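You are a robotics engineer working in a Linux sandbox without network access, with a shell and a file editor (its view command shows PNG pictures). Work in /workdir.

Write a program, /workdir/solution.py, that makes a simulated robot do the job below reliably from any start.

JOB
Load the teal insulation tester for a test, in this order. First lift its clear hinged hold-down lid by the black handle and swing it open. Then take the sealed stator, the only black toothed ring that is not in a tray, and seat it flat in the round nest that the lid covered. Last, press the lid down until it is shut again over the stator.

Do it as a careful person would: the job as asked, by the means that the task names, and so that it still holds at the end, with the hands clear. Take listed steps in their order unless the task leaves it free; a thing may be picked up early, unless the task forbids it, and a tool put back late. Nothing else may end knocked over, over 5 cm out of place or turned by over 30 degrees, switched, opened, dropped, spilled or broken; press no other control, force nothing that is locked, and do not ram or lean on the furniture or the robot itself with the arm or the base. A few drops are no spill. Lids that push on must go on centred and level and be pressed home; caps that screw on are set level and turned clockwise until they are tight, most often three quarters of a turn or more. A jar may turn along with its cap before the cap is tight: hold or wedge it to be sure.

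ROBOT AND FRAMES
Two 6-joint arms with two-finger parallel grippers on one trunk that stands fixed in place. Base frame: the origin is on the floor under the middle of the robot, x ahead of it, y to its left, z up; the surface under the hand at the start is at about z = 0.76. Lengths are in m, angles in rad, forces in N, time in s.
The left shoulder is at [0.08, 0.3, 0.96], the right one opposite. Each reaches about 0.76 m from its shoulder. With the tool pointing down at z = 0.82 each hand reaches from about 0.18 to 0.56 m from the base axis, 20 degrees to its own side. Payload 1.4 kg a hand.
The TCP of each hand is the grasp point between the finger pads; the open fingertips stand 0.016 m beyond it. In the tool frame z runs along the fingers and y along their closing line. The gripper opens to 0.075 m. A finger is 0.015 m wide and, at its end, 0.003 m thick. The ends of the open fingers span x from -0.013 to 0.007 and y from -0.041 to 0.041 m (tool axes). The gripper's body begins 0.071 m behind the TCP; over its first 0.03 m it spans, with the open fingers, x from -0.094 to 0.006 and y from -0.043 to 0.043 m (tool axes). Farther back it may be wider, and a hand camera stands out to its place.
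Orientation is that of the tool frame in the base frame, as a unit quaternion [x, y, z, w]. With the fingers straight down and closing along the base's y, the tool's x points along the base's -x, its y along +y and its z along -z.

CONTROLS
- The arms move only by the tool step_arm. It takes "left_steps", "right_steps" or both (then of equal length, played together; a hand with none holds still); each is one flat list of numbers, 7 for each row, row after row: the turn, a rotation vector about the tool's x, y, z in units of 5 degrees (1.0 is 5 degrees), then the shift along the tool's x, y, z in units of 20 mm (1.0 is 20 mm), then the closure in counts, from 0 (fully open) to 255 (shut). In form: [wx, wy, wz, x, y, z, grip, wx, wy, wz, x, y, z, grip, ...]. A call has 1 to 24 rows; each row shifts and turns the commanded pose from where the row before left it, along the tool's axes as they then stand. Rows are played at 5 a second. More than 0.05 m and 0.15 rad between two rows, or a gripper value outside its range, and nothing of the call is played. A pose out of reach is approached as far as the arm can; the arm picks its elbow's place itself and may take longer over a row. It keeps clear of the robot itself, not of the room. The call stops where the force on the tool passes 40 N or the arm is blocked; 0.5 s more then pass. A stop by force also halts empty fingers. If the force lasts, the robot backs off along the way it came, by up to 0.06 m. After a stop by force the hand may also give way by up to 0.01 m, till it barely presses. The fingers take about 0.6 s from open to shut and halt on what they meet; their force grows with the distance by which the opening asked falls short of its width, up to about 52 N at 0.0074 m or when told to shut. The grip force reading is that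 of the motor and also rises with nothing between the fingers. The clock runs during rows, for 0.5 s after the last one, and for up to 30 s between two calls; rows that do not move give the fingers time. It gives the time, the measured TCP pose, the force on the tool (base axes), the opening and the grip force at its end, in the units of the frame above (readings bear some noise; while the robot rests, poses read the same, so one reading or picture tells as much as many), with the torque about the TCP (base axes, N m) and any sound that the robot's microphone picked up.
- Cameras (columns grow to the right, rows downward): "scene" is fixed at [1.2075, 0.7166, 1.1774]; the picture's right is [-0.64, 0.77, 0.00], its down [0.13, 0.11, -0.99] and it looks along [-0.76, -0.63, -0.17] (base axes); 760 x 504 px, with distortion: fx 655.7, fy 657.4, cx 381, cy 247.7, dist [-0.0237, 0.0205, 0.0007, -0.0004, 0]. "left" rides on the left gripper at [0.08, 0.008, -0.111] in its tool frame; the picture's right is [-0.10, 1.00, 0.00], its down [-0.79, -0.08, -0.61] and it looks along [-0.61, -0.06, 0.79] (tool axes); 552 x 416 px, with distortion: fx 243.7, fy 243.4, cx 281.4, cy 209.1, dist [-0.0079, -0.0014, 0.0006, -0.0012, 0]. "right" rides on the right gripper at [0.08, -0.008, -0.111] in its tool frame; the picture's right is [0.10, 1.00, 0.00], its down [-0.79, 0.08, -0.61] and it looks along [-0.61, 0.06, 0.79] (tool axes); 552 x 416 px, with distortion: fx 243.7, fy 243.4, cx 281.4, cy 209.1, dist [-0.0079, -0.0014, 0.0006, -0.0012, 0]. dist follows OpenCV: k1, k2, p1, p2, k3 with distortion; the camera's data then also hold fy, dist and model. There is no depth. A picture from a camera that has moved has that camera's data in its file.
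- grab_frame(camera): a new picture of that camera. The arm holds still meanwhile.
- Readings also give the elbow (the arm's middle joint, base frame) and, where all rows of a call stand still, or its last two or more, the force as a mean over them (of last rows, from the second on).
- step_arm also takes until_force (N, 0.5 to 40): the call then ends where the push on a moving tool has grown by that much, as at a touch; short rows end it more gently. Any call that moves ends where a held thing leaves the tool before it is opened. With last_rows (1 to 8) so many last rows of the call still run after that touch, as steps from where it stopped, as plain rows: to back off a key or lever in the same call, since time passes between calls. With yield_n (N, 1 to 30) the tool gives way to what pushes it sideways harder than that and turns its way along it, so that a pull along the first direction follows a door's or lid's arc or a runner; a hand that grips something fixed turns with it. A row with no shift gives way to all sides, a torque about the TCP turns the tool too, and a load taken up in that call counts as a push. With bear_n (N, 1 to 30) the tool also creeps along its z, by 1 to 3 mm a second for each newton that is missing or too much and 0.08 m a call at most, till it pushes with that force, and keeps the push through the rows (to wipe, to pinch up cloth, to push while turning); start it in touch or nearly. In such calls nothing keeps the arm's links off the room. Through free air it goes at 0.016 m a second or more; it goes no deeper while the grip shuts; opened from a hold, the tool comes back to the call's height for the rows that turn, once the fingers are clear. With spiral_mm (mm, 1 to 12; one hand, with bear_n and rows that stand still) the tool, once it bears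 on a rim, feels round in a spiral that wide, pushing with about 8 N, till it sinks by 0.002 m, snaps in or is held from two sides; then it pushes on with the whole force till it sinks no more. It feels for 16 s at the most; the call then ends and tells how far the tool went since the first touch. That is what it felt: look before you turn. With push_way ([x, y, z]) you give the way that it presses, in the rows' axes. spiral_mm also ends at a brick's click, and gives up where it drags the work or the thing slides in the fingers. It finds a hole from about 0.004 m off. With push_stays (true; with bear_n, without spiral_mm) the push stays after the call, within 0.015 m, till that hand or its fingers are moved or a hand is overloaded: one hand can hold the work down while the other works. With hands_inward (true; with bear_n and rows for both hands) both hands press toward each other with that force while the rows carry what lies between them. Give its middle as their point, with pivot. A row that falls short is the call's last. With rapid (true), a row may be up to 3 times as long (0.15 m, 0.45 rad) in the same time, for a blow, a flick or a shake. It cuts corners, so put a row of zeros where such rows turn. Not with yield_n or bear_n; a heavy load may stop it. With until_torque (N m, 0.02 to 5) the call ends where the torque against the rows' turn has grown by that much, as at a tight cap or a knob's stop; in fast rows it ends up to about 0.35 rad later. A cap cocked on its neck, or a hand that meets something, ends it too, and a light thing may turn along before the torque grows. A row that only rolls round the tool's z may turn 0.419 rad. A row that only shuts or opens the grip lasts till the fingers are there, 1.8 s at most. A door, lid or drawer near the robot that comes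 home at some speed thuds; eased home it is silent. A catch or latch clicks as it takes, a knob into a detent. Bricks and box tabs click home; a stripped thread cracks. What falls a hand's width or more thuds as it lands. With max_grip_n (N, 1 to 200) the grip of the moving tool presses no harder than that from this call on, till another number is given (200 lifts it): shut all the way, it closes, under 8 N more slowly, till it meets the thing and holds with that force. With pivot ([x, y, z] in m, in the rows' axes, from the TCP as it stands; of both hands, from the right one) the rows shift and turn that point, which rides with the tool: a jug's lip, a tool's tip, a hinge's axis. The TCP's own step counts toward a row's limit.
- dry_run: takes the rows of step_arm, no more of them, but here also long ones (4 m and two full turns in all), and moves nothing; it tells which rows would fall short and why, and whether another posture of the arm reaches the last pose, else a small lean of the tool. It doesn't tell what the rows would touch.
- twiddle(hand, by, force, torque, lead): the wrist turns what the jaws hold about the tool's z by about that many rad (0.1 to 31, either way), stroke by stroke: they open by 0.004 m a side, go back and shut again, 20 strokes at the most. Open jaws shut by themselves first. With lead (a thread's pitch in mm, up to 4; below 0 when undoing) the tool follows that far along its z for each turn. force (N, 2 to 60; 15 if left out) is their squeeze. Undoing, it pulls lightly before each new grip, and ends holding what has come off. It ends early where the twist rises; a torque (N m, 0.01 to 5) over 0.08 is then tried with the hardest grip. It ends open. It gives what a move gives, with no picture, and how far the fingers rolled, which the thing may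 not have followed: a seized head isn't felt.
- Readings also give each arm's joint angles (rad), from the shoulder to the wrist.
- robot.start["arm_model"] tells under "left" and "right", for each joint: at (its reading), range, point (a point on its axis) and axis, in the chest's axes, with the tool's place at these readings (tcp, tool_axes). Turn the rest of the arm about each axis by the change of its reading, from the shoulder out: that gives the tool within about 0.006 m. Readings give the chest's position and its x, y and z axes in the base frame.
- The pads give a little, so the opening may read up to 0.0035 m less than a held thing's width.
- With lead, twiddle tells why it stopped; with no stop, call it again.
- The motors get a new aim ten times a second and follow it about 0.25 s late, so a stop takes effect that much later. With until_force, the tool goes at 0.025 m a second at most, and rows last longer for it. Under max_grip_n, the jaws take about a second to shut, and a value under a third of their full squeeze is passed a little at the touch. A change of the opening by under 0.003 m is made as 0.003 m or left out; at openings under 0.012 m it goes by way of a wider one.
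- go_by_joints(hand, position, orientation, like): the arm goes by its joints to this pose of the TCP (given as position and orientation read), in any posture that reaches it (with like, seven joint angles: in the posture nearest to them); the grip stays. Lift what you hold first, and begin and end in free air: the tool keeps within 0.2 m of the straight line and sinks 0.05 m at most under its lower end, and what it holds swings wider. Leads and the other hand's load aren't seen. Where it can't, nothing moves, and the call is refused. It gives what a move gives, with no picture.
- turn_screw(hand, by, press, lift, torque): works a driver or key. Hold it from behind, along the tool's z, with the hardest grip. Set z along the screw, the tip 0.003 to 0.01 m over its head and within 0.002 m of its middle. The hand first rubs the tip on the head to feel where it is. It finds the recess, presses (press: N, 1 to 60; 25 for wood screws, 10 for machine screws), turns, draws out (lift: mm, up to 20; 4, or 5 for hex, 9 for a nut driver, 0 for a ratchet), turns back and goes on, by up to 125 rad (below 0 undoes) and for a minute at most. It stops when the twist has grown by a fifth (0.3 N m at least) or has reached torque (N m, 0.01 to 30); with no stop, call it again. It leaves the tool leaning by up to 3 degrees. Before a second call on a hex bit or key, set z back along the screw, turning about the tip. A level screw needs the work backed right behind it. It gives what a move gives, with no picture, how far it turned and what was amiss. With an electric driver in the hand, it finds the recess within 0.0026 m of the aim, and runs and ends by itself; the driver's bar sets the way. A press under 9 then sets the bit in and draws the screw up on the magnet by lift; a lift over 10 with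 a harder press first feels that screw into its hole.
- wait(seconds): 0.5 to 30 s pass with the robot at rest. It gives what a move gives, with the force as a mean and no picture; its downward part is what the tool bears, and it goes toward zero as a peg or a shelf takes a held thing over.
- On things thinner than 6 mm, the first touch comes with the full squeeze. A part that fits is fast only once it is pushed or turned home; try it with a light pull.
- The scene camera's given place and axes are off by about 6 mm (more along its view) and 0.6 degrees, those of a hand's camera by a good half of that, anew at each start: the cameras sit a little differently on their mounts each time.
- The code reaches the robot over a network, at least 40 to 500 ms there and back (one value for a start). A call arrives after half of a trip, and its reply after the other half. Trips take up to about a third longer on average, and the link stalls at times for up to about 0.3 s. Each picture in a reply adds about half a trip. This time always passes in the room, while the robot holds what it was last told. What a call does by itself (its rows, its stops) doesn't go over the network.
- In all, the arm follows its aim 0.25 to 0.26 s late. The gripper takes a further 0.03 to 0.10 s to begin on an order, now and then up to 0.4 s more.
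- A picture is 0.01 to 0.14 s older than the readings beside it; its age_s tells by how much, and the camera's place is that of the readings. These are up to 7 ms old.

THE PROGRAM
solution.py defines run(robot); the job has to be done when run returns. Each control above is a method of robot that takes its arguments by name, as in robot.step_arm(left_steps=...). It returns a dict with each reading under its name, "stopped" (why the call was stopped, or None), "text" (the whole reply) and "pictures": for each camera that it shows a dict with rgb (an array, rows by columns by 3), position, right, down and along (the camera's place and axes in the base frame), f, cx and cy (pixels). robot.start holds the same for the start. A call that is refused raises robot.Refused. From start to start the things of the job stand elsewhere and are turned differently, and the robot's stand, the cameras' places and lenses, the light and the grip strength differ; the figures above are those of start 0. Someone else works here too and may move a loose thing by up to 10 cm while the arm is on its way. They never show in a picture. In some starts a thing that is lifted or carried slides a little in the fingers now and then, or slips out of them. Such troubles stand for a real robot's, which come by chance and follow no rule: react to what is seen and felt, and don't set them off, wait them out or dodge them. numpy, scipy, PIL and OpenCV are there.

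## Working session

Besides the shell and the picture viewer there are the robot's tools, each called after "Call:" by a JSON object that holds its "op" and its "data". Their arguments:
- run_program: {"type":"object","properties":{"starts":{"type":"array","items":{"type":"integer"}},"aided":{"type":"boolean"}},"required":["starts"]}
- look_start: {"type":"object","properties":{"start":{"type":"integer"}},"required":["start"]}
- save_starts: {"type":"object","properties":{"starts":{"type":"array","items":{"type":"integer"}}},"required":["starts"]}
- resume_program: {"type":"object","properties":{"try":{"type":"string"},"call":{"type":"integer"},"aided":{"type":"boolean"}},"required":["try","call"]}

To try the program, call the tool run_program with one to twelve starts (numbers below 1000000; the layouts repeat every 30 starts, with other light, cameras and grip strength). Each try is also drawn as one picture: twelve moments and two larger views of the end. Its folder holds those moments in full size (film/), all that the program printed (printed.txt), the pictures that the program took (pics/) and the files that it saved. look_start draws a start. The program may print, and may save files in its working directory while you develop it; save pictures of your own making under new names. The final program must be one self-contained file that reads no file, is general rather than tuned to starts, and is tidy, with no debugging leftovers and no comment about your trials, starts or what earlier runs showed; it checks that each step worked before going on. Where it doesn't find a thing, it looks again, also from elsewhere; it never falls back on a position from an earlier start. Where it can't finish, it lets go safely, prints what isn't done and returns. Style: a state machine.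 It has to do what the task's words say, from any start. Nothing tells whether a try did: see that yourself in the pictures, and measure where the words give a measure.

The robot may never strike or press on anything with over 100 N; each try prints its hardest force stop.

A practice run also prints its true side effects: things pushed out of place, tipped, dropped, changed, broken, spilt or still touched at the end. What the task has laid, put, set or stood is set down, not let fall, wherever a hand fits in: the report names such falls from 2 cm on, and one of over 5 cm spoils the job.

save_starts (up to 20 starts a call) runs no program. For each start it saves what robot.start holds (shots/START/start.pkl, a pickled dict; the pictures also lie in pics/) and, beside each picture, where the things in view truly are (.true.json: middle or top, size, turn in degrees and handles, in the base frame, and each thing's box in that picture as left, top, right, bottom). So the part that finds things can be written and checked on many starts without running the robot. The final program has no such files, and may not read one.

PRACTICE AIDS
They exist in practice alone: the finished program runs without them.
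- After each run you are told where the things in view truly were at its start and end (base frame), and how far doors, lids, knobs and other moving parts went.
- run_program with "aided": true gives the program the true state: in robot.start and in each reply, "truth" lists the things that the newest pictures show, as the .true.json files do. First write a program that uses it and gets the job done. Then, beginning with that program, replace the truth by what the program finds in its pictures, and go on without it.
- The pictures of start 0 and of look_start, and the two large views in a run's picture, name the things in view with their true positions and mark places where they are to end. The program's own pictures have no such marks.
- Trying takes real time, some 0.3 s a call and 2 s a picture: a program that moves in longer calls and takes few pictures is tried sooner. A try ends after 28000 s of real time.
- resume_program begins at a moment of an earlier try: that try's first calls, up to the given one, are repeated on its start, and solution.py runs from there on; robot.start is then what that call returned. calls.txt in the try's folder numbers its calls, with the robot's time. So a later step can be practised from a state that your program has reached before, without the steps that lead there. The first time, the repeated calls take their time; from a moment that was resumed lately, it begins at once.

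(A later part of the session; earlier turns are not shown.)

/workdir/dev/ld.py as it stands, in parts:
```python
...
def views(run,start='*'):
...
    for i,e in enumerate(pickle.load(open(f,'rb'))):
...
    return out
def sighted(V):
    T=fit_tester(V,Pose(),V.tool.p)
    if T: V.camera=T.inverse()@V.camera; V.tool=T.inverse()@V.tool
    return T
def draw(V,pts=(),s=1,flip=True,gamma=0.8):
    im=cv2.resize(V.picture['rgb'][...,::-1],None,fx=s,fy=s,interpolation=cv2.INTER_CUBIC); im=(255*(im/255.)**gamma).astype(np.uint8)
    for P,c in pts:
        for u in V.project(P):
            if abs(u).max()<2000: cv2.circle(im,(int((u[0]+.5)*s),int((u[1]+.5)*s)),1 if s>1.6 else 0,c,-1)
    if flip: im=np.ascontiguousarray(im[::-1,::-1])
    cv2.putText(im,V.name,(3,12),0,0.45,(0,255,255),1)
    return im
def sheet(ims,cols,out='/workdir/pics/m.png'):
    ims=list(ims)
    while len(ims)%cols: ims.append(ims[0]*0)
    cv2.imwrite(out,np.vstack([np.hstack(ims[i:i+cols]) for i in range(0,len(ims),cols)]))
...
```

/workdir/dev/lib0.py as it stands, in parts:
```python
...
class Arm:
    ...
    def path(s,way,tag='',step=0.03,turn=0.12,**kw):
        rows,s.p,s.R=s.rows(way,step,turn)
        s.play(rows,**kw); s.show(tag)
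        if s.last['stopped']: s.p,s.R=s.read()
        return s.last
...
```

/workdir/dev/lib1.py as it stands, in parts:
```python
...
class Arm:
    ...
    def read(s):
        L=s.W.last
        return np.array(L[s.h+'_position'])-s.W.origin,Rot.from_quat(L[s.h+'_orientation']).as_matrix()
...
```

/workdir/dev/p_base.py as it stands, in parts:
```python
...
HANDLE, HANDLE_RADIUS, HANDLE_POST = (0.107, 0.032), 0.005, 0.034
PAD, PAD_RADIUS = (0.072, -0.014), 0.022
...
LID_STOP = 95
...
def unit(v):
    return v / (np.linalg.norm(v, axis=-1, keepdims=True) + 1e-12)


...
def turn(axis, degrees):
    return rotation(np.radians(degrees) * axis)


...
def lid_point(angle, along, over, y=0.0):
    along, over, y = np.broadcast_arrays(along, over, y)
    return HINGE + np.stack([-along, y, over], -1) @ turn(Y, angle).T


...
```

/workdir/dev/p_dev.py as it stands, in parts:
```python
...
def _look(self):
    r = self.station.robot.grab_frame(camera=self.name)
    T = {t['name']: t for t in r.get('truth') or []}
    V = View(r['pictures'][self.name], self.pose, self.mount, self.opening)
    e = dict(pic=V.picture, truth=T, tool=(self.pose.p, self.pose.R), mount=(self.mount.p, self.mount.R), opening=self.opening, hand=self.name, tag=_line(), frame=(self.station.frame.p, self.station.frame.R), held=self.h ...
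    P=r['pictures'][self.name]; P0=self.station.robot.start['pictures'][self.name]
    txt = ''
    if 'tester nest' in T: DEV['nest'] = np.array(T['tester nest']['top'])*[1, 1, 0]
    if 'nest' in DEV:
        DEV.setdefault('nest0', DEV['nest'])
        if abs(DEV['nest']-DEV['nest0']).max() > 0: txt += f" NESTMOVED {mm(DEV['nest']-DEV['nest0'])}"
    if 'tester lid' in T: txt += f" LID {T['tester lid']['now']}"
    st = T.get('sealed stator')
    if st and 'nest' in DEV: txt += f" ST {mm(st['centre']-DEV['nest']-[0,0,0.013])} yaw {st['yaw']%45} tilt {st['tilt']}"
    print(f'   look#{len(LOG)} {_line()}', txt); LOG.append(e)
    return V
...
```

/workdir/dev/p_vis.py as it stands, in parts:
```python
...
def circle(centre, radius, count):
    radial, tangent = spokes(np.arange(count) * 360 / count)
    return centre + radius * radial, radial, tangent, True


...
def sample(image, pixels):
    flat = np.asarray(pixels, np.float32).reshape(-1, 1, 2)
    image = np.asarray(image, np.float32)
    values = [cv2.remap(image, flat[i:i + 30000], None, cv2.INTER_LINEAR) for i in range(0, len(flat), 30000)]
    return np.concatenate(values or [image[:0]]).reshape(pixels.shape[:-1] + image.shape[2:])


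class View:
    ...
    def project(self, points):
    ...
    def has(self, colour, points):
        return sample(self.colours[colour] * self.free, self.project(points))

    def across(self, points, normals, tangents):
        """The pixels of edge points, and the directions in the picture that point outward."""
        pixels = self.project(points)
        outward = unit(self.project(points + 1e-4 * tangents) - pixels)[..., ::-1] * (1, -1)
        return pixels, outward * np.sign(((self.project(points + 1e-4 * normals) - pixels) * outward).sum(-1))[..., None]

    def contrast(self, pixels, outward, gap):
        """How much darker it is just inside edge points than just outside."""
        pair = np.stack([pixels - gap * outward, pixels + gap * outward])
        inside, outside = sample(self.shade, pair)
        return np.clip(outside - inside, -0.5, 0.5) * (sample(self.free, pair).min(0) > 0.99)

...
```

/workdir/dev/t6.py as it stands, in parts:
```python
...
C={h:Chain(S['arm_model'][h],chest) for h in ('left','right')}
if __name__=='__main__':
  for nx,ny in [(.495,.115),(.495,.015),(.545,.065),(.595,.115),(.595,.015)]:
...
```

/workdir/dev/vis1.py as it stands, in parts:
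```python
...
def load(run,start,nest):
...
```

```bash
cd /workdir/runs && grep -n "grip(" ../dev/bak/p_job.py; for r in 010_start1 010_start8 010_start19; do grep -A4 -E "take_handle.*opening 0 " $r/printed.txt | cut -c1-170; done; grep -v "stops so far" 013_start19/printed.txt | awk '/== GRASP_STATOR/,/== CHECK_SEAT/' | cut -c1-190 | head -60
```

```text
195:        arm.grip(3)
361:        arm.grip(200)
take_handle:771  opening 0 -> 0.0098 18.7 pos [-34.2 -11.3 880.9] 
lift_lid:889     l t27 k0.9 pos [-33.6 -11.4 881.3] err [-1.8  0.6 -9.9] [ 0.8  0.1 -0. ] lead [0.3 1.4 3.5] w 0.0098 18.4 F [ 0 -1 -5] 
lift_lid:889     l t29 k0.9 pos [-32.3 -11.2 883.8] err [ -4.5   0.8 -16.3] [ 1.3  2.  -0.4] lead [ 4.8  0.4 19.4] w 0.0098 18.6 F [ 0 -3 -6] 
lift_lid:889     l t30 k0.9 pos [-26.2 -11.4 899.3] err [-3.2  0.6 -9.3] [0.8 1.2 0.2] lead [ 7.5 -0.3 26.7] w 0.0098 18.8 F [-1  0 -7] 
lift_lid:889     l t32 k0.9 pos [-18.2 -11.  912.2] err [-0.6  1.  -4.4] [0.8 0.3 0.1] lead [ 7.4 -1.3 28.5] w 0.0098 18.8 F [-4 -2 -6] 
--
take_handle:771  opening 0 -> 0.0098 26.8 pos [ -0.2 -11.7 937.8] 
press_lid:1011   l t183 k0.9 pos [ -5.2 -11.6 933.8] err [0.  0.4 3.2] [-0.2  0.7 -0.6] lead [ 3.6 -2.  -6.4] w 0.0098 26.7 F [ 7 -1  5] 
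press_lid:1011   l t184 k0.9 pos [-13.4 -11.2 926.6] err [-1.5  0.8  2.9] [-0.2  0.1 -0.5] lead [ 4.7 -2.7 -8.7] w 0.0098 27.2 F [4 1 6] 
press_lid:1011   l t186 k0.9 pos [-20.7 -11.3 918.4] err [-2.8  0.7  2.2] [ 0.1  0.1 -0.1] lead [  7.1  -3.2 -10. ] w 0.0098 26.8 F [0 2 6] 
press_lid:1011   l t187 k0.9 pos [-29.8 -10.8 902.8] err [-6.6  1.2 -5.5] [ 0.3  2.1 -0.5] lead [12.9 -4.1 -3.5] w 0.0098 27.1 F [-4  4  7] 
take_handle:771  opening 0 -> 0.0099 21.2 pos [-34.4 -12.  880.8] 
lift_lid:889     l t20 k0.9 pos [-34.  -12.  880.8] err [ -2.2  -0.  -10.4] [ 0.7  0.4 -0.4] lead [ 4.1 -0.5 11.5] w 0.0099 21.1 F [-1 -1 -4] 
lift_lid:889     l t22 k0.9 pos [-33.  -11.6 883.1] err [ -5.2   0.4 -17. ] [ 1.4  2.7 -0.5] lead [ 8.9 -0.9 27.3] w 0.0099 22.2 F [ 1 -3 -7] 
lift_lid:889     l t23 k0.9 pos [-28.2 -11.2 896.8] err [ -5.1   0.8 -11.8] [ 1.2  1.8 -0.5] lead [13.1 -1.5 36.4] w 0.0099 22.1 F [  4  -6 -10] 
lift_lid:889     l t24 k0.9 pos [-23.5 -11.1 906.4] err [ -5.9   0.9 -10.3] [ 1.4  1.5 -0.2] lead [17.7 -2.3 43. ] w 0.0099 22.4 F [-2 -1 -6] 
--
take_handle:771  opening 0 -> 0.0095 46.9 pos [  5.8 -11.7 937.5] 
press_lid:1011   l t374 k0.9 pos [  2.8 -13.6 936.6] err [ 4.7 -1.6  2.8] [-0.1 -0.6 -0. ] lead [-4.3 -1.1 -1.7] w 0.0099 7.0 F [ 5 -3  0] 
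press_lid:1011   l t375 k0.9 pos [ -9.1 -12.9 924.9] err [-0.8 -0.9 -2.7] [-0.1  0.  -0.2] lead [-3.1 -0.1  1.2] w 0.0099 5.8 F [ 4 -2  0] 
press_lid:1011   l t376 k0.9 pos [-14.9 -12.8 918.7] err [-0.6 -0.8 -2.3] [ 0.   0.6 -0.4] lead [-2.1  0.7  3.4] w 0.0099 6.3 F [ 8 -5  0] 
press_lid:1011   l t377 k0.9 pos [-19.1 -12.5 914.2] err [ 0.5 -0.5  0.3] [ 0.2  0.1 -0.1] lead [-2.5  1.1  2.7] w 0.0099 6.7 F [ 6 -4  0] 
take_handle:771  opening 0 -> 0.0097 25.0 pos [-34.6 -12.7 880.4] 
lift_lid:889     l t21 k0.9 pos [-33.1 -12.8 881.4] err [-1.3 -0.8 -9.8] [ 0.8  0.9 -0. ] lead [ 3.3  0.9 12.9] w 0.0097 25.1 F [ 3 -2 -7] 
lift_lid:889     l t22 k0.9 pos [-28.1 -12.6 893.2] err [-0.3 -0.6 -6.9] [0.5 0.7 0.1] lead [ 3.3  1.3 18.4] w 0.0097 24.8 F [ 6 -3 -9] 
lift_lid:889     l t23 k0.9 pos [-22.5 -12.5 903. ] err [ 0.6 -0.5 -5.6] [0.2 0.  0.2] lead [ 2.4  1.7 22.1] w 0.0097 25.5 F [  5  -5 -10] 
lift_lid:889     l t24 k0.9 pos [-13.2 -11.7 917.7] err [4.4 0.3 1.1] [ 0.6 -1.7  0.5] lead [-2.3  1.2 18.9] w 0.0097 25.6 F [  3  -6 -11] 
--
take_handle:771  opening 0 -> 0.0099 21.1 pos [ 11.  -12.3 942.4] 
press_lid:1011   l t215 k0.9 pos [  9.5 -12.4 941.8] err [ 5.9 -0.4  3.6] [ 0.1 -1.1 -0.6] lead [-15.3  -0.8  18.6] w 0.0097 20.7 F [4 0 4] 
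press_lid:1011   l t216 k0.9 pos [  1.4 -12.5 936.7] err [ 4.5 -0.5  4.1] [-0.1 -1.5 -0.8] lead [-18.3  -0.2  12.7] w 0.0099 21.1 F [4 0 3] 
press_lid:1011   l t218 k0.9 pos [-14.9 -13.  919.2] err [-5.7 -1.  -7.4] [ 0.4  1.7 -0.4] lead [-10.8   0.8  18.8] w 0.0097 20.2 F [1 0 4] 
press_lid:1011   l t218 k0.9 pos [-22.4 -12.  909.2] err [ -7.5  -0.  -10.9] [ 0.1  2.4 -0.5] lead [-2.2  0.7 27.7] w 0.0097 20.2 F [-1  1  3] 
--
take_handle:771  opening 0 -> 0.0097 30.3 pos [-34.1 -12.  880.6] 
press_lid:1011   l t254 k0.9 pos [-34.2 -13.  880.8] err [ 0.8 -1.  -1.2] [ 0.3 -0.1 -0.4] lead [ 0.6 -1.3  4.8] w 0.0097 30.9 F [ 0  0 -2] 
press_lid:1014   l t255 k0.9 pos [-34.4 -12.2 878.7] err [ 0.6 -0.2  7.7] [-0.  -1.1 -0.5] lead [-0.1 -1.  -3.4] w 0.0097 30.7 F [-5  2  7] 
press_lid:1014   l t256 k0.9 pos [-34.4 -12.7 878.2] err [ 0.6 -0.7  7.2] [ 0.  -1.5 -0.6] lead [ -0.8  -0.2 -10.3] w 0.0097 30.9 F [-9  6 10] 
press_lid:1014   l t257 k0.9 pos [-35.  -13.4 878. ] err [ 0.  -1.4  7. ] [ 0.  -1.5 -0.6] lead [ -0.7   1.2 -16.4] w 0.0097 30.3 F [-13   7  11] 
== GRASP_STATOR
grasp_stator:949 opening 0.045 -> 0.0438 0.1 pos [-238.7  -59.5  960.9] 
grasp_stator:950 l t78 k0.0 pos [-202.5   -4.5  906.6] err [ 2.1 -0.1  0.3] [ 0.4 -0.8  0. ] lead [-2.1  0.1 -0.3] w 0.0438 0.0 F [-1 -1  1] 
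grasp_stator:951 l t79 k0.0 pos [-201.    -9.1  839.6] err [ 4.4 -0.1  2.2] [-0.  -1.   0.1] lead [-4.4  0.1 -2.2] w 0.0438 0.0 F [1 1 3] 
   look#6 follow_stato:821  LID 95.0 ST [-237.  -39.  760.] yaw 37.0 tilt 0
      fit stator [45 27 35] 0.72 [-232.5  -28.3  760.4] tilt 3.3 yaw 35.7
      fit stator [47 25 34] 0.71 [-232.5  -28.3  760.4] tilt 3.3 yaw 35.7
grasp_stator:953 l t81 k1 pos [-206.2  -11.3  823.3] err [-2.1 -0.3 -0.2] [-0.3  0.6 -0.2] lead [-2.3  0.4 -2. ] w 0.0438 0.0 F [1 1 2] 
grasp_stator:954 l t82 k1 pos [-205.7  -15.3  812.9] err [-1.   0.5  0.4] [-0.2  0.  -0.3] lead [-1.3 -0.1 -2.5] w 0.0438 0.1 F [1 0 2] 
   look#7 follow_stato:821  LID 95.0 ST [-237.  -39.  760.] yaw 37.0 tilt 0
      fit stator [37 28 31] 0.66 [-233.4  -30.2  760.4] tilt 3.1 yaw 36.0
      fit stator [40 25 30] 0.65 [-233.4  -30.3  760.3] tilt 3.1 yaw 35.9
grasp_stator:956 l t83 k1 pos [-205.   -20.6  805.7] err [ 1.2 -0.4 -0.4] [-0.   0.1 -0.1] lead [-2.5  0.3 -2.1] w 0.0438 0.0 F [2 1 2] 
grasp_stator:958 l t84 k1 pos [-207.   -22.8  799.8] err [-0.5 -0.2 -0.8] [ 0.1 -0.3  0.2] lead [-2.   0.5 -1.3] w 0.0438 0.0 F [-2  3  3] 
grasp_stator:958 l t84 k1 pos [-207.6  -23.3  794.2] err [-0.8  1.7 -0.9] [0.3 0.  0.3] lead [-1.2 -1.2 -0.3] w 0.0438 0.1 F [0 1 2] 
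grasp_stator:958 l t85 k1 pos [-209.6  -26.1  788. ] err [-2.5  1.4 -1.7] [ 0.5  0.7 -0.1] lead [ 1.3 -2.6  1.3] w 0.0438 0.1 F [-3  2  3] 
grasp_stator:959 l t86 k1 pos [-207.1  -31.8  786.6] err [ 0.2 -2.3  1.5] [-0.1 -0.2 -0.1] lead [ 1.1 -0.3 -0.2] w 0.0438 0.1 F [-1  1  1] 
grasp_stator:959 l t87 k1 pos [-206.   -30.2  784.9] err [ 1.3 -0.7 -0.2] [-0.2 -0.3  0.1] lead [-0.2  0.5  0. ] w 0.0438 0.1 F [-4  0  3] 
   look#8 follow_stato:821  LID 95.0 ST [-237.  -39.  760.] yaw 37.0 tilt 0
      fit stator [20  9 35] 0.54 [-232.9  -31.9  761.3] tilt 3.3 yaw 38.2
      fit stator [34  7 31] 0.61 [-233.8  -30.3  761.7] tilt 3.2 yaw 36.1
grasp_stator:965 opening 0 -> 0.0306 52.0 pos [-206.1  -30.3  785.1] 
grasp_stator:967 l t89 k1 pos [-212.5  -25.4  787.7] err [-6.5  4.8 -9.2] [1.3 1.5 0.1] lead [ 6.4 -4.2  9. ] w 0.0304 52.2 F [ 1 -1 -6] 
grasp_stator:967 l t90 k1 pos [-204.7  -29.   804.1] err [ 1.3  1.2 -0.8] [ 0.3 -0.2  0.1] lead [ 5.1 -5.4  9.8] w 0.0303 52.3 F [-3  0 -4] 
grasp_stator:967 l t91 k1 pos [-205.4  -29.8  812.5] err [ 0.6  0.4 -0.4] [ 0.3 -0.2  0.1] lead [ 4.5 -5.8 10.2] w 0.0303 52.0 F [ 3 -1 -5] 
   look#9 see_held:830  LID 95.0 ST [-233.  -38.  786.] yaw 36.0 tilt 1
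      fit stator [32 11 33] 0.61 [-229.8  -30.1  788.9] tilt 3.2 yaw 35.6
      fit stator [28 10 36] 0.6 [-230.2  -30.5  788.8] tilt 3.0 yaw 35.4
      fit stator [16  2 13] 0.25 [-229.   -25.7  789.9] tilt 14.1 yaw 32.8
      fit stator [34 11 35] 0.65 [-230.1  -30.5  788.8] tilt 3.0 yaw 35.5
== SEAT_STATOR
   !! step_arm {'stopped in row 10 (left hand)': 'the held thing left the tool; the commanded pose is now the measured one'}
SEAT_STATOR: the left arm was stopped: stopped in row 10 (left hand): the held thing left the tool; the commanded pose is now the measured one
withdraw:768     l t95 k0.0 pos [-152.5   10.9  814.8] err [ 0.1  0.2 -0.2] [0. 0. 0.] lead [-0.1 -0.2  0.2] w 0.0 35.3 F [ 0 -1  0] 
withdraw:770     opening 0.011 -> 0.0111 0.1 pos [-152.5   11.   814.7] 
attempt:746      l t97 k0.0 pos [-172.6   29.7  866.8] err [ 0.1  0.3 -1.3] [0.1 0.1 0.3] lead [-0.1 -0.3  1.3] w 0.0111 0.1 F [ 2 -2 -2] 
withdraw:773     l t98 k0.0 pos [-174.4   30.6  915.8] err [-1.8  0.9 -4.2] [ 0.4  0.5 -0. ] lead [ 1.8 -0.9  4.2] w 0.0111 0.1 F [-2  2 -4] 
== CHECK_SEAT
== GRASP_STATOR
grasp_stator:949 opening 0.045 -> 0.0449 0.0 pos [-240.2  -61.7  960.3] 
grasp_stator:950 l t116 k0.0 pos [-169.9   10.1  904.5] err [-0.9  0.9 -1.1] [ 0.4 -0.   0.1] lead [ 0.9 -0.9  1.1] w 0.0449 0.2 F [-6 -1 -1] 
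grasp_stator:951 l t117 k0.0 pos [-165.6    6.5  839.8] err [4.  1.8 3.1] [-0.  -0.7 -0.1] lead [-4.  -1.8 -3.1] w 0.0449 0.1 F [0 1 2] 
   look#14 follow_stato:821  LID 95.0 ST [-200.  -25.  760.] yaw 38.0 tilt 0
      fit stator [47 25 33] 0.7 [-193.2  -12.4  759.4] tilt 4.0 yaw 37.4
      fit stator [46 27 32] 0.7 [-193.3  -12.5  759.4] tilt 3.8 yaw 37.3
grasp_stator:953 l t118 k1 pos [-170.3    3.9  822.3] err [-4.3 -1.2 -0.6] [-0.4  0.9  0.1] lead [ 0.2 -0.6 -2.5] w 0.0449 0.1 F [-1  1  2] 
grasp_stator:954 l t119 k1 pos [-165.7    0.4  812.5] err [ 0.7 -0.   0.6] [ 0.1  0.  -0.1] lead [-0.5 -0.6 -3.1] w 0.0449 0.0 F [-1  0  1] 
   look#15 follow_stato:821  LID 95.0 ST [-200.  -25.  760.] yaw 38.0 tilt 0
      fit stator [43 21 30] 0.65 [-194.4  -15.   759.2] tilt 3.5 yaw 37.6
      fit stator [47 21 32] 0.69 [-194.5  -14.9  759.3] tilt 3.5 yaw 37.5
grasp_stator:956 l t120 k1 pos [-165.7   -5.9  805.7] err [ 2.  -1.4  0.6] [-0.  -0.9  0. ] lead [-2.5  0.8 -3.7] w 0.0449 0.0 F [1 1 3] 
grasp_stator:956 l t121 k1 pos [-168.7   -4.   803.7] err [-1.   0.5 -1.4] [0.2 0.  0.2] lead [-1.4  0.4 -2.2] w 0.0449 0.1 F [-2  0  1] 
grasp_stator:958 l t122 k1 pos [-168.5   -5.7  799.6] err [-0.6  1.2 -0. ] [0.3 0.2 0.2] lead [-0.8 -0.8 -2.2] w 0.0449 0.0 F [0 1 3] 
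grasp_stator:958 l t123 k1 pos [-168.4   -9.1  793.7] err [-0.3  0.2 -0.4] [ 0.1  0.3 -0.1] lead [-0.6 -1.  -1.8] w 0.0449 0.1 F [-2  1  1] 
grasp_stator:958 l t124 k1 pos [-165.9  -12.6  789.9] err [ 2.4 -0.9  1.3] [-0.4 -0.6 -0.1] lead [-3. -0. -3.] w 0.0449 0.1 F [-1  1  3] 
grasp_stator:959 l t124 k1 pos [-170.1  -14.4  783.8] err [-1.6 -0.7 -0.3] [-0.1  0.4 -0. ] lead [-1.4  0.7 -2.8] w 0.0449 0.0 F [2 0 0] 
   look#16 follow_stato:821  LID 95.0 ST [-200.  -25.  760.] yaw 38.0 tilt 0
      fit stator [33 11 32] 0.61 [-196.3  -16.7  760.7] tilt 3.1 yaw 37.3
      fit stator [34 10 30] 0.62 [-196.2  -17.5  760.2] tilt 3.3 yaw 37.7
grasp_stator:965 opening 0 -> 0.0304 51.4 pos [-170.3  -14.9  783.5] 
```

```bash
cd /workdir/runs && grep -v "stops so far" 013_start17/printed.txt | awk '/== LIFT_LID/,/== SEAT_STATOR/' | cut -c1-170 | head -70
```

```text
== LIFT_LID
take_handle:796  opening 0.032 -> 0.0319 0.1 pos [-153.5   37.7  964.3] 
take_handle:797  l t15 k0.0 pos [-108.3   11.6  932.7] err [0.5 0.3 4.7] [ 0.2 -0.2 -0.1] lead [-0.5 -0.3 -4.7] w 0.0319 0.1 F [0 1 3] 
take_handle:798  l t16 k0.0 pos [-78.8   0.6 909.2] err [-2.8 -0.3  1.6] [0.1 0.1 0.2] lead [ 2.8  0.3 -1.6] w 0.0319 0.1 F [-3  1  4] 
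   look#2 take_handle:799  LID -0.0 ST [-219. -185.  760.] yaw 1.0 tilt 0
      fit tester [34  0 22 53 21] 0.8 [  1.7   1.6 810.7] tilt 0.4 yaw 359.6
      sight True error [-8.2 -5.2  2.3] [ 1.4 -1.4  0.1]
      lid 0.0
take_handle:805  l t17 k1 pos [-59.5  -2.3 895.7] err [ 0.1  1.9 -1.6] [-0.   0.2  0.4] lead [ 2.7 -1.6 -0. ] w 0.0319 0.0 F [-6  3  2] 
take_handle:806  l t19 k1 pos [-33.5 -13.9 886.4] err [ 1.5 -1.9  4.4] [-0.5 -0.5 -0.2] lead [ 1.2  0.4 -4.4] w 0.0319 0.2 F [-5  2  2] 
take_handle:807  l t19 k1 pos [-32.8 -11.7 883.3] err [2.2 0.3 1.3] [-0.1 -0.4 -0.2] lead [-1.   0.1 -5.7] w 0.0319 0.0 F [-2  0  1] 
take_handle:807  l t20 k1 pos [-34.2 -12.  881.9] err [ 0.8 -0.  -0.1] [ 0.1  0.1 -0.3] lead [-1.9  0.2 -5.6] w 0.0319 0.1 F [0 1 1] 
take_handle:808  opening 0 -> 0.0097 31.7 pos [-34.5 -12.3 881.1] 
take_handle:811  opening 0.0097 -> 0.0101 3.4 pos [-34.5 -12.3 881.1] 
lift_lid:919     l t25 k0.9 pos [-33.9 -11.  881.5] err [-2.1  1.  -9.7] [0.5 0.5 0.2] lead [ 0.7 -0.5  5.4] w 0.0101 2.9 F [0 0 1] 
lift_lid:919     l t26 k0.9 pos [-34.4 -10.2 884.6] err [ -6.6   1.8 -15.5] [ 1.6  2.1 -0.2] lead [ 7.1 -2.2 20.3] w 0.0101 3.7 F [-2  0 -3] 
lift_lid:919     l t28 k0.9 pos [-28.1 -10.  903.4] err [-5.   2.  -5.2] [0.8 1.1 0.1] lead [11.4 -3.9 23.5] w 0.0101 3.1 F [-4  2 -4] 
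lift_lid:919     l t29 k0.9 pos [-21.7  -9.7 915.2] err [-4.1  2.3 -1.5] [ 0.7  0.8 -0.2] lead [14.4 -5.8 22.6] w 0.0101 3.6 F [-9  3 -3] 
lift_lid:919     l t30 k0.9 pos [-15.2  -9.8 924.5] err [-3.7  2.2  0.3] [ 0.3  1.2 -0.4] lead [16.6 -7.4 20. ] w 0.0101 3.6 F [-13   6  -2] 
lift_lid:919     l t31 k0.9 pos [ -5.6 -11.3 934.2] err [-0.9  0.7  3. ] [-0.1 -0.2 -0.2] lead [15.9 -7.3 15. ] w 0.0101 3.8 F [-13   6   0] 
lift_lid:919     l t32 k0.9 pos [  5.  -11.3 942.5] err [2.3 0.7 4.9] [-0.  -0.8  0.3] lead [12.  -7.2  8.6] w 0.0101 4.1 F [-17   8  -1] 
lift_lid:919     l t32 k0.9 pos [ 10.7 -12.3 947. ] err [ 0.1 -0.3  3.7] [-0.3  0.  -0.2] lead [10.6 -6.2  4. ] w 0.0101 3.6 F [-14   6  -1] 
lift_lid:919     l t33 k0.9 pos [ 18.5 -12.6 951.3] err [-0.4 -0.6  3. ] [ 0.1 -0.4 -0. ] lead [10.  -4.9  0.6] w 0.0101 3.3 F [-16   7  -2] 
lift_lid:919     l t34 k0.9 pos [ 27.  -11.9 954.5] err [-0.7  0.1  2. ] [-0.4  0.4  0.2] lead [ 9.7 -4.5 -1.4] w 0.0101 4.1 F [-13   6   0] 
lift_lid:919     l t35 k0.9 pos [ 35.1 -12.3 957.2] err [-1.7 -0.3  1.2] [-0.3  0.4 -0.1] lead [10.5 -3.7 -2.5] w 0.0101 4.1 F [-4  2  1] 
lift_lid:919     l t36 k0.9 pos [ 44.9 -11.  959. ] err [-1.3  1.   0.3] [ 0.1  0.1 -0.2] lead [10.7 -4.3 -2.6] w 0.0099 2.8 F [-18   7  -1] 
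lift_lid:919     l t37 k0.9 pos [ 44.9 -11.6 959.6] err [-1.3  0.4  0.9] [ 0.3  0.2 -0.2] lead [10.9 -4.2 -3.3] w 0.0099 3.0 F [-10   4   0] 
leave_handle:815 l t38 k0.0 pos [ 44.3 -11.7 960. ] err [-0.6 -0.1  0.4] [-0.   0.1 -0.2] lead [ 0.6  0.1 -0.4] w 0.0099 3.5 F [ 2 -1  1] 
leave_handle:816 opening 0.018 -> 0.0179 0.0 pos [ 44.7 -11.3 960.3] 
leave_handle:817 l t40 k0.0 pos [   7.1    4.9 1008.4] err [ 3.7 -2.  -5.4] [0. 0. 0.] lead [-3.7  2.   5.4] w 0.0179 0.0 F [13 -6  4] 
== CHECK_OPEN
inspections:780  l t44 k0.0 pos [-148.4   34.7  961.2] err [ 1.6 -0.3 -3.8] [-0.2  0.8  0.2] lead [-1.6  0.3  3.8] w 0.0179 0.0 F [ 5 -4  1] 
inspections:781  opening 0.075 -> 0.075 0.1 pos [-148.2   34.9  960.8] 
   look#3 inspections:782  LID 56.8 ST [-219. -185.  760.] yaw 1.0 tilt 0
      fit tester [53 17 49 19 36] 0.61 [ -1.3  -0.9 812.8] tilt 0.2 yaw 0.1
      sight True error [-7.3 -3.8  1. ] [ 1.3 -1.6  0. ]
      lid 94.0
== FIND_STATOR
find_stator:937  opening 0.075 -> 0.075 0.0 pos [-147.3   36.2  959.6] 
find_stator:939  l t49 k0.0 pos [-248.2  -65.   962.1] err [1.4 2.3 2.1] [-0.4 -0.3  0.5] lead [-1.4 -2.3 -2.1] w 0.075 0.1 F [-2  2  0] 
   look#4 find_stator:940  LID 56.8 ST [-219. -185.  760.] yaw 1.0 tilt 0
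      fit tester [60 10 39 15 22] 0.9 [ -6.5   4.  813.3] tilt 0.9 yaw 0.6
      sight True error [-3.2 -3.6 -2.4] [ 0.7 -2.2 -0.6]
      fit stator [1 0 5] 0.12 [-480.6 -220.6  758.8] tilt 0.5 yaw 9.8
      fit stator [2 0 3] 0.09 [-481.8 -222.2  758. ] tilt 0.9 yaw 43.6
      fit stator [50 31 32] 0.81 [-219.  -184.6  759.4] tilt 2.7 yaw 1.4
      fit stator [47 30 33] 0.79 [-219.  -184.9  759.2] tilt 2.5 yaw 1.2
      fit stator [11 11 11] 0.24 [-261.3 -453.1  757.2] tilt 1.4 yaw 35.8
      fit stator [14 11  8] 0.24 [-261.7 -453.4  757.2] tilt 1.7 yaw 32.4
      fit stator [3 5 4] 0.08 [-473.  -464.6  760.2] tilt 1.0 yaw 31.1
      fit stator [1 4 4] 0.06 [-471.9 -463.2  762.5] tilt 0.8 yaw 34.3
      fit stator [11 11  3] 0.17 [ 97.3 -49.4 811.6] tilt 5.1 yaw 35.5
      fit stator [8 5 4] 0.11 [ 95.5 -70.7 811.2] tilt 0.9 yaw 5.1
      fit stator [ 6 17  3] 0.18 [  15.4 -321.7  761. ] tilt 1.8 yaw 39.1
      fit stator [ 3 19  3] 0.17 [  18.8 -320.6  761.1] tilt 1.9 yaw 35.0
      fit stator [4 8 2] 0.12 [ 96.   20.7 811.5] tilt 0.6 yaw 39.5
      fit stator [3 7 2] 0.1 [ 95.7  19.1 811.2] tilt 2.9 yaw 0.4
      fit stator [ 6  7 14] 0.19 [-13.8   0.8 808.8] tilt 2.2 yaw 40.1
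      fit stator [ 7  8 11] 0.18 [-13.6   3.1 808.9] tilt 2.6 yaw 35.0
== GRASP_STATOR
grasp_stator:949 opening 0.045 -> 0.045 0.0 pos [-244.3  -65.3  957.4] 
grasp_stator:950 l t55 k0.0 pos [-225.5 -143.8  911.8] err [ 1.8 -0.1  4. ] [-0.2  0.  -0.3] lead [-1.8  0.1 -4. ] w 0.045 0.1 F [ 1 -2  1] 
grasp_stator:951 l t57 k0.0 pos [-222.6 -148.4  846.5] err [ 1.5 -2.   7.8] [-0.7 -0.3 -0.2] lead [-1.5  2.  -7.8] w 0.045 0.1 F [1 0 2] 
   look#5 follow_stato:821  LID 56.8 ST [-198. -238.  760.] yaw 6.0 tilt 0
      fit stator [13  8  5] 0.19 [-221.1 -184.   760.4] tilt 2.3 yaw 10.7
      fit stator [12 10  5] 0.18 [-214.8 -190.6  755.3] tilt 0.6 yaw 5.8
GRASP_STATOR: the stator isn't where it was seen
withdraw:768     l t58 k0.0 pos [-222.5 -148.4  846.9] err [0.1 0.  0.4] [-0.1  0.1 -0.1] lead [-0.1  0.  -0.4] w 0.045 0.0 F [0 1 0] 
attempt:746      l t60 k0.0 pos [-238.2 -133.5  898. ] err [ 3.4 -2.2 -3.1] [-0.  -0.1 -0.4] lead [-3.4  2.2  3.1] w 0.045 0.0 F [ 4 -4 -1] 
withdraw:773     l t61 k0.0 pos [-238.2 -131.7  909.8] err [  0.    1.8 -10.2] [1.  0.6 0.2] lead [ 0.  -1.8 10.2] w 0.045 0.0 F [-1  2 -2] 
```

```bash
cd /workdir/dev && cat ld.py; ls /workdir/runs
```

```text
exec(open('/workdir/dev/p_base.py').read()+open('/workdir/dev/p_vis.py').read())
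import pickle,glob,sys
np.set_printoptions(precision=4,suppress=True,linewidth=170)
def views(run,start='*'):
    f=glob.glob(f'/workdir/runs/{int(run):03d}_start{start}/log.pkl')[0]; out=[]
    for i,e in enumerate(pickle.load(open(f,'rb'))):
        V=View(e['pic'],Pose(*e['tool']),Pose(*e['mount']),e['opening']); V.e=e; V.tool=Pose(*e['tool']); V.name=f"{run}s{start}/{i} {e['tag']}"; V.T=e['truth']; out.append(V)
    return out
def sighted(V):
    T=fit_tester(V,Pose(),V.tool.p)
    if T: V.camera=T.inverse()@V.camera; V.tool=T.inverse()@V.tool
    return T
def draw(V,pts=(),s=1,flip=True,gamma=0.8):
    im=cv2.resize(V.picture['rgb'][...,::-1],None,fx=s,fy=s,interpolation=cv2.INTER_CUBIC); im=(255*(im/255.)**gamma).astype(np.uint8)
    for P,c in pts:
        for u in V.project(P):
            if abs(u).max()<2000: cv2.circle(im,(int((u[0]+.5)*s),int((u[1]+.5)*s)),1 if s>1.6 else 0,c,-1)
    if flip: im=np.ascontiguousarray(im[::-1,::-1])
    cv2.putText(im,V.name,(3,12),0,0.45,(0,255,255),1)
    return im
def sheet(ims,cols,out='/workdir/pics/m.png'):
    ims=list(ims)
    while len(ims)%cols: ims.append(ims[0]*0)
    cv2.imwrite(out,np.vstack([np.hstack(ims[i:i+cols]) for i in range(0,len(ims),cols)]))
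def crop(V,c,half=85,s=3,pts=(),gamma=0.6):
    im=draw(V,pts,s,flip=False,gamma=gamma); u=(V.project(c)*s).astype(int); h=half*s
    u=np.clip(u,0,np.array(im.shape[1::-1])-1)
    im=cv2.copyMakeBorder(im,h,h,h,h,0); im=np.ascontiguousarray(im[u[1]:u[1]+2*h,u[0]:u[0]+2*h][::-1,::-1]); cv2.putText(im,V.name,(3,12),0,0.45,(0,255,255),1); return im
002_start1
004_start6
005_start28
006_start17
007_start17
008_start17
009_start17
010_start1
010_start19
010_start8
011_start8
012_start19
013_start17
013_start19
013_start4
```

```bash
cd /workdir/dev && cat > b1.py <<'E'
exec(open('ld.py').read())
V=views(13,17)[3]; sighted(V)
def curve(view):
    disc = circle(0 * Z, 0.65 * PAD_RADIUS, 16)[0]
    along_bar, up_posts = np.linspace(-0.022, 0.022, 15), np.tile(np.linspace(0.008, 0.02, 3), 2)
    readings = []
    for angle in np.arange(-4, LID_STOP + 4, 0.5):
        cores = np.vstack([lid_point(angle, *HANDLE, along_bar), lid_point(angle, HANDLE[0], up_posts, np.repeat((-HANDLE_POST, HANDLE_POST), 3))])
        tangents = np.repeat([Y, turn(Y, angle) @ Z], (len(along_bar), len(up_posts)), 0)
        normals = unit(np.cross(tangents, view.camera.p - cores))
        handle = sum(view.contrast(*view.across(cores + HANDLE_RADIUS * n, n, tangents), 1.5).mean() for n in (normals, -normals))
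        pad = view.has("copper", lid_point(angle, PAD[0] + disc[:, 0], PAD[1], disc[:, 1])).mean()
        readings.append((angle,handle,pad))
    return np.array(readings)
c=curve(V); print(c[100::4].T.round(2))
pts=[]
for a,col in ((56.8,(0,255,0)),(94,(0,0,255))):
    d=circle(0*Z,PAD_RADIUS,24)[0]
    pts+=[(lid_point(a,*HANDLE,np.linspace(-0.034,0.034,12)),col),(lid_point(a,PAD[0]+d[:,0],PAD[1],d[:,1]),col)]
sheet([draw(V,pts,2),],1)
E
python3 b1.py
```

```text
[[46.   48.   50.   52.   54.   56.   58.   60.   62.   64.   66.   68.   70.   72.   74.   76.   78.   80.   82.   84.   86.   88.   90.   92.   94.   96.   98.  ]
 [-0.3  -0.2   0.08  0.26  0.44  0.55  0.6   0.52  0.42  0.3   0.17  0.08  0.03  0.01 -0.   -0.    0.02  0.05  0.1   0.19  0.3   0.45  0.59  0.66  0.7   0.64  0.42]
 [ 0.5   0.64  0.94  1.    1.    1.    1.    1.    1.    0.97  0.72  0.62  0.61  0.5   0.5   0.5   0.41  0.38  0.38  0.36  0.31  0.28  0.25  0.25  0.25  0.25  0.22]]
```

View /workdir/pics/m.png

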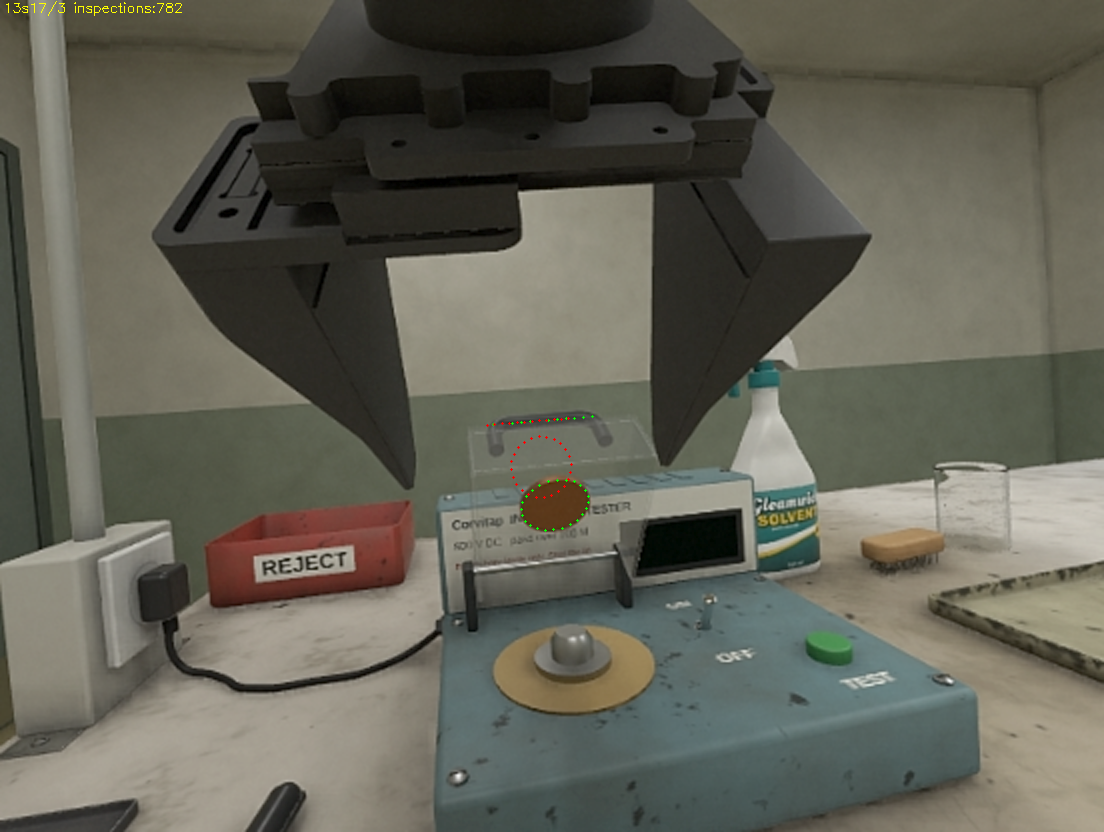

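```bash
cd /workdir/dev && cat > b2.py <<'E'
exec(open('ld.py').read())
import os
def curve(view):
    disc = circle(0 * Z, 0.65 * PAD_RADIUS, 16)[0]; ring=circle(0*Z,1.35*PAD_RADIUS,16)[0]
    along_bar, up_posts = np.linspace(-0.022, 0.022, 15), np.tile(np.linspace(0.008, 0.02, 3), 2)
    readings = []
    for angle in np.arange(-4, LID_STOP + 4, 0.5):
        cores = np.vstack([lid_point(angle, *HANDLE, along_bar), lid_point(angle, HANDLE[0], up_posts, np.repeat((-HANDLE_POST, HANDLE_POST), 3))])
        tangents = np.repeat([Y, turn(Y, angle) @ Z], (len(along_bar), len(up_posts)), 0)
        normals = unit(np.cross(tangents, view.camera.p - cores))
        c = sum(view.contrast(*view.across(cores + HANDLE_RADIUS * n, n, tangents), 1.5) for n in (normals, -normals))
        P=lid_point(angle, PAD[0] + disc[:, 0], PAD[1], disc[:, 1])
        pad = view.has("copper", P).mean(); fr=sample(view.free,view.project(P)).mean()
        out = view.has("copper", lid_point(angle, PAD[0] + ring[:, 0], PAD[1], ring[:, 1])).mean()
        readings.append((angle,c.mean(),pad,out,fr,c[:15].mean(),c[15:].mean()))
    return np.array(readings)
cache=pickle.load(open('lidc.pkl','rb')) if os.path.exists('lidc.pkl') else {}
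for d in sorted(glob.glob('/workdir/runs/*/log.pkl')):
    run,st=d.split('/')[-2].split('_start')
    if (run,st) in cache: continue
    try: Vs=views(run,st)
    except Exception as e: print(d,e); continue
    L=[]
    for V in Vs:
        if V.e['tag'].split(':')[0] in('inspections','take_handle') and 'tester lid' in V.T and sighted(V):
            L.append((V.name,V.T['tester lid']['now'],curve(V)))
    cache[run,st]=L
pickle.dump(cache,open('lidc.pkl','wb'))
if __name__=='__main__':
  for L in cache.values():
    for n,t,c in L:
        a,h,p,o,fr=c.T[:5]
        r=[]
        for s in (h+0.5*np.minimum(p,0.4),h+0.5*p,h+p):
            i=s.argmax(); j=np.where(abs(a-a[i])>8,s,-9).argmax(); r.append(f'{a[i]-t:6.1f} m{s[i]-s[j]:.2f}')
        i=abs(a-t).argmin()
        print(f'{n:32s}{t:5.1f} h{h[i]:.2f} p{p[i]:.2f} o{o[i]:.2f} f{fr[i]:.2f}',*r)
E
python3 b2.py
```

```text
/workdir/runs/004_start6/log.pkl 'tool'
/workdir/runs/005_start28/log.pkl 'tool'
/workdir/runs/006_start17/log.pkl 'tool'
/workdir/runs/007_start17/log.pkl 'tool'
008s17/3 take_handle:716         -0.0 h0.97 p0.69 o0.00 f0.96    0.0 m0.83    0.0 m0.98    0.0 m1.13
009s17/3 take_handle:716         -0.0 h0.98 p0.70 o0.00 f0.99    0.0 m0.80    0.0 m0.95    0.0 m1.12
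009s17/24 take_handle:716        46.3 h0.53 p0.25 o0.18 f0.73    0.7 m0.26    0.7 m0.26    0.7 m0.43
009s17/26 take_handle:716        46.2 h0.78 p0.10 o0.00 f1.00   -0.7 m0.59   -0.7 m0.59   -0.7 m0.56
010s1/1 inspections:748          -0.0 h0.98 p0.64 o0.00 f1.00    0.0 m1.00    0.0 m1.11    0.0 m1.43
010s1/2 take_handle:764          -0.0 h0.88 p0.56 o0.00 f0.88   -0.5 m0.74   -0.5 m0.82   -0.5 m0.92
010s1/3 inspections:748          61.7 h0.47 p1.00 o0.00 f1.00   -0.7 m0.07   -0.7 m0.34   -0.7 m0.35
010s1/4 inspections:748          95.0 h0.75 p1.00 o0.00 f1.00    0.0 m0.45    0.0 m0.66    0.0 m0.66
010s1/15 inspections:748         95.0 h0.72 p1.00 o0.00 f1.00   -0.5 m0.44   -0.5 m0.63   -0.5 m0.63
010s1/16 inspections:748         95.0 h0.72 p1.00 o0.00 f1.00   -1.5 m0.43   -1.5 m0.50   -1.5 m0.50
010s1/17 inspections:748         34.1 h0.84 p0.06 o0.16 f1.00    0.4 m0.74    0.4 m0.74    0.9 m0.74
010s1/18 take_handle:764         34.1 h0.73 p0.69 o0.00 f1.00   -0.1 m0.49   -0.1 m0.63   -0.1 m0.78
010s1/19 inspections:748         -0.0 h0.98 p0.47 o0.05 f1.00   -0.5 m1.01    0.0 m1.04    0.0 m1.28
010s19/1 inspections:748         -0.0 h0.98 p0.73 o0.00 f1.00   -0.5 m0.96    0.0 m1.12    0.0 m1.48
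010s19/2 take_handle:764         -0.0 h0.96 p0.67 o0.00 f0.98   -0.5 m0.88    0.0 m1.06    0.0 m1.26
010s19/3 inspections:748         75.0 h0.33 p1.00 o0.00 f1.00   -5.0 m0.14   -5.0 m0.14   -5.0 m0.14
010s19/4 inspections:748         95.0 h0.70 p1.00 o0.00 f1.00    0.0 m0.42    0.0 m0.61    0.0 m0.61
010s19/15 inspections:748        95.0 h0.66 p1.00 o0.00 f1.00    0.0 m0.33    0.0 m0.46    0.0 m0.46
010s19/16 inspections:748        95.0 h0.71 p1.00 o0.00 f1.00    0.5 m0.47    0.5 m0.66    0.5 m0.66
010s19/17 inspections:748        95.0 h0.86 p1.00 o0.00 f1.00    0.0 m0.71    0.0 m1.01    0.0 m1.01
010s19/29 inspections:748        95.0 h0.78 p1.00 o0.00 f1.00   -0.5 m0.45   -0.5 m0.75   -0.5 m0.83
010s19/30 inspections:748        95.0 h0.70 p1.00 o0.00 f1.00   -1.5 m0.39   -1.5 m0.68   -1.5 m0.68
010s19/31 inspections:748        40.5 h0.80 p0.95 o0.05 f1.00   -0.5 m0.57   -0.5 m0.86   -0.5 m1.27
010s19/32 take_handle:764        40.5 h0.72 p0.51 o0.00 f0.69   -0.5 m0.63   -0.5 m0.69   -0.5 m0.79
010s19/33 inspections:748        -0.0 h0.97 p0.66 o0.05 f1.00   -0.5 m0.92    0.0 m1.05    0.0 m1.34
010s19/34 take_handle:764        -0.0 h0.95 p0.63 o0.01 f0.94   -0.5 m0.83   -0.5 m0.94   -0.5 m1.05
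010s19/35 inspections:748        -0.0 h0.95 p0.65 o0.02 f1.00    0.0 m0.89    0.0 m1.02    0.0 m1.35
010s8/1 inspections:748          -0.0 h0.93 p0.75 o0.01 f1.00   -0.5 m0.87   -0.5 m1.04   -0.5 m1.42
010s8/2 take_handle:764          -0.0 h0.76 p0.61 o0.00 f0.86   -0.5 m0.59   -0.5 m0.69   -0.5 m0.84
010s8/3 inspections:748          50.9 h0.84 p1.00 o0.00 f1.00   -1.9 m0.77   -1.9 m1.07   -1.9 m1.24
010s8/4 inspections:748          95.0 h0.88 p1.00 o0.00 f1.00    1.5 m0.52    1.5 m0.67    1.5 m0.67
010s8/12 inspections:748         95.0 h0.74 p1.00 o0.00 f1.00    1.5 m0.49    1.5 m0.61    1.5 m0.61
010s8/21 inspections:748         95.0 h0.76 p1.00 o0.00 f1.00    1.0 m0.51    1.0 m0.66    1.0 m0.66
010s8/29 inspections:748         95.0 h0.73 p1.00 o0.00 f1.00    1.5 m0.50    1.5 m0.65    1.5 m0.65
010s8/33 inspections:748         95.0 h0.72 p1.00 o0.00 f1.00    1.5 m0.49    1.5 m0.66    1.5 m0.66
010s8/45 inspections:748         95.0 h0.88 p1.00 o0.00 f1.00    1.0 m0.53    1.0 m0.70    1.0 m0.70
010s8/46 inspections:748         95.0 h0.89 p1.00 o0.00 f1.00    1.0 m0.53    1.0 m0.66    1.0 m0.66
010s8/47 inspections:748         37.0 h0.87 p0.30 o0.13 f1.00   -0.5 m0.72   -0.5 m0.72   -0.5 m0.79
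010s8/48 take_handle:764         37.0 h0.82 p0.98 o0.15 f1.00    0.0 m0.75    0.0 m1.04   -0.5 m1.54
010s8/49 inspections:748         -0.0 h0.92 p0.74 o0.08 f1.00   -0.5 m0.89   -0.5 m1.04    0.0 m1.34
013s17/1 inspections:782         -0.0 h0.97 p0.62 o0.00 f1.00   -0.5 m0.91    0.0 m1.02    0.0 m1.33
013s17/2 take_handle:799         -0.0 h0.93 p0.57 o0.00 f0.86    0.0 m0.78    0.0 m0.87    0.0 m0.97
013s17/3 inspections:782         56.8 h0.59 p1.00 o0.00 f1.00   37.2 m0.03    1.2 m0.27    1.2 m0.64
013s17/16 inspections:782        91.9 h0.78 p1.00 o0.00 f1.00   -0.4 m0.39   -0.4 m0.45   -0.4 m0.45
013s17/17 inspections:782        91.9 h0.79 p1.00 o0.00 f1.00   -0.4 m0.39   -0.4 m0.45   -0.4 m0.45
013s17/18 inspections:782        36.7 h0.70 p0.02 o0.14 f1.00    0.8 m0.44    0.8 m0.44    0.8 m0.59
013s17/19 take_handle:799        36.7 h0.83 p0.67 o0.00 f1.00   -0.2 m0.62   -0.2 m0.76   -0.2 m0.90
013s17/20 inspections:782        20.9 h0.87 p0.12 o0.01 f1.00    0.6 m0.88    1.1 m0.92    1.1 m1.24
013s17/21 take_handle:799        20.9 h0.88 p0.57 o0.00 f0.87    0.1 m0.71    0.1 m0.80    0.1 m0.94
013s17/22 inspections:782        -0.0 h0.94 p0.51 o0.00 f1.00   -0.5 m0.89   -0.5 m0.94    0.0 m1.19
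013s19/1 inspections:782         -0.0 h0.98 p0.71 o0.00 f1.00   -0.5 m0.93   -0.5 m1.08    0.0 m1.44
013s19/2 take_handle:799         -0.0 h0.95 p0.62 o0.00 f0.94    0.0 m0.90    0.0 m1.01    0.0 m1.17
013s19/3 inspections:782         77.2 h0.57 p1.00 o0.00 f1.00   -5.7 m0.04   -5.7 m0.04   -5.7 m0.04
013s19/4 inspections:782         95.0 h0.70 p1.00 o0.00 f1.00    0.0 m0.43    0.0 m0.57    0.0 m0.57
013s19/10 inspections:782        95.0 h0.69 p1.00 o0.00 f1.00    0.0 m0.40    0.0 m0.52    0.0 m0.52
013s19/11 inspections:782        95.0 h0.76 p1.00 o0.00 f1.00    0.5 m0.36    0.5 m0.52    0.5 m0.52
013s19/12 inspections:782        95.0 h0.68 p1.00 o0.00 f1.00    1.0 m0.48    1.0 m0.67    1.0 m0.67
013s19/23 inspections:782        95.0 h0.69 p1.00 o0.00 f1.00   -0.5 m0.41   -0.5 m0.56   -0.5 m0.56
013s19/24 inspections:782        95.0 h0.70 p1.00 o0.00 f1.00    0.0 m0.41    0.0 m0.56    0.0 m0.56
013s19/25 inspections:782        35.1 h0.78 p0.10 o0.16 f1.00    0.9 m0.66    0.9 m0.66    1.4 m0.72
013s19/26 take_handle:799        35.1 h0.83 p0.43 o0.00 f0.75   -0.1 m0.68   -0.1 m0.70   -0.1 m0.74
013s19/27 inspections:782        11.8 h0.84 p0.84 o0.01 f1.00   -0.3 m0.81   -0.3 m1.04   -0.3 m1.37
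013s19/28 take_handle:799        11.8 h0.94 p0.62 o0.00 f0.94   -0.3 m0.85   -0.3 m0.96   -0.3 m1.09
013s19/29 inspections:782        -0.0 h0.96 p0.63 o0.05 f1.00   -0.5 m0.92    0.0 m1.03    0.0 m1.30
013s19/30 take_handle:799        -0.0 h0.96 p0.53 o0.00 f0.84    0.0 m0.86    0.0 m0.92    0.0 m0.99
013s19/31 inspections:782        -0.0 h0.95 p0.65 o0.01 f1.00   -0.5 m0.86    0.0 m0.98    0.0 m1.31
013s4/1 inspections:782          -0.0 h0.97 p0.74 o0.00 f1.00   -0.5 m0.94    0.0 m1.10    0.0 m1.48
013s4/2 take_handle:799          -0.0 h0.88 p0.69 o0.00 f0.99    0.0 m0.71    0.0 m0.86    0.0 m1.02
013s4/3 inspections:782          74.3 h0.47 p1.00 o0.00 f1.00   -4.3 m0.11   -4.3 m0.11   -4.3 m0.11
013s4/4 inspections:782          94.9 h0.82 p1.00 o0.00 f1.00    1.1 m0.47    1.1 m0.70    1.1 m0.70
013s4/15 inspections:782         94.9 h0.81 p1.00 o0.00 f1.00    0.6 m0.47    0.6 m0.68    0.6 m0.68
013s4/16 inspections:782         94.9 h0.81 p1.00 o0.00 f1.00    0.6 m0.47    0.6 m0.69    0.6 m0.69
013s4/17 inspections:782         36.8 h0.87 p0.22 o0.08 f1.00    0.2 m0.64    0.2 m0.64    0.7 m0.75
013s4/18 take_handle:799         36.8 h0.93 p0.24 o0.01 f1.00   -0.3 m0.72   -0.3 m0.72   -0.3 m0.82
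013s4/19 inspections:782         26.5 h0.95 p0.30 o0.20 f1.00    0.5 m0.94    0.5 m0.95    0.5 m1.16
013s4/20 take_handle:799         26.5 h0.83 p0.69 o0.00 f1.00   -0.5 m0.78   -0.5 m0.91   -0.5 m1.09
013s4/21 inspections:782         -0.0 h0.97 p0.52 o0.01 f1.00    0.0 m0.95    0.0 m1.01    0.0 m1.28
013s4/22 take_handle:799         -0.0 h0.86 p0.67 o0.00 f0.98   -0.5 m0.70   -0.5 m0.83   -0.5 m0.96
013s4/23 inspections:782         -0.0 h0.96 p0.63 o0.01 f1.00    0.0 m0.95    0.0 m1.07    0.0 m1.38
013s4/24 take_handle:799         -0.0 h0.88 p0.69 o0.00 f1.00   -0.5 m0.69   -0.5 m0.82   -0.5 m0.94
013s4/25 inspections:782         -0.0 h0.96 p0.61 o0.04 f1.00    0.0 m0.97    0.0 m1.07    0.0 m1.38
```

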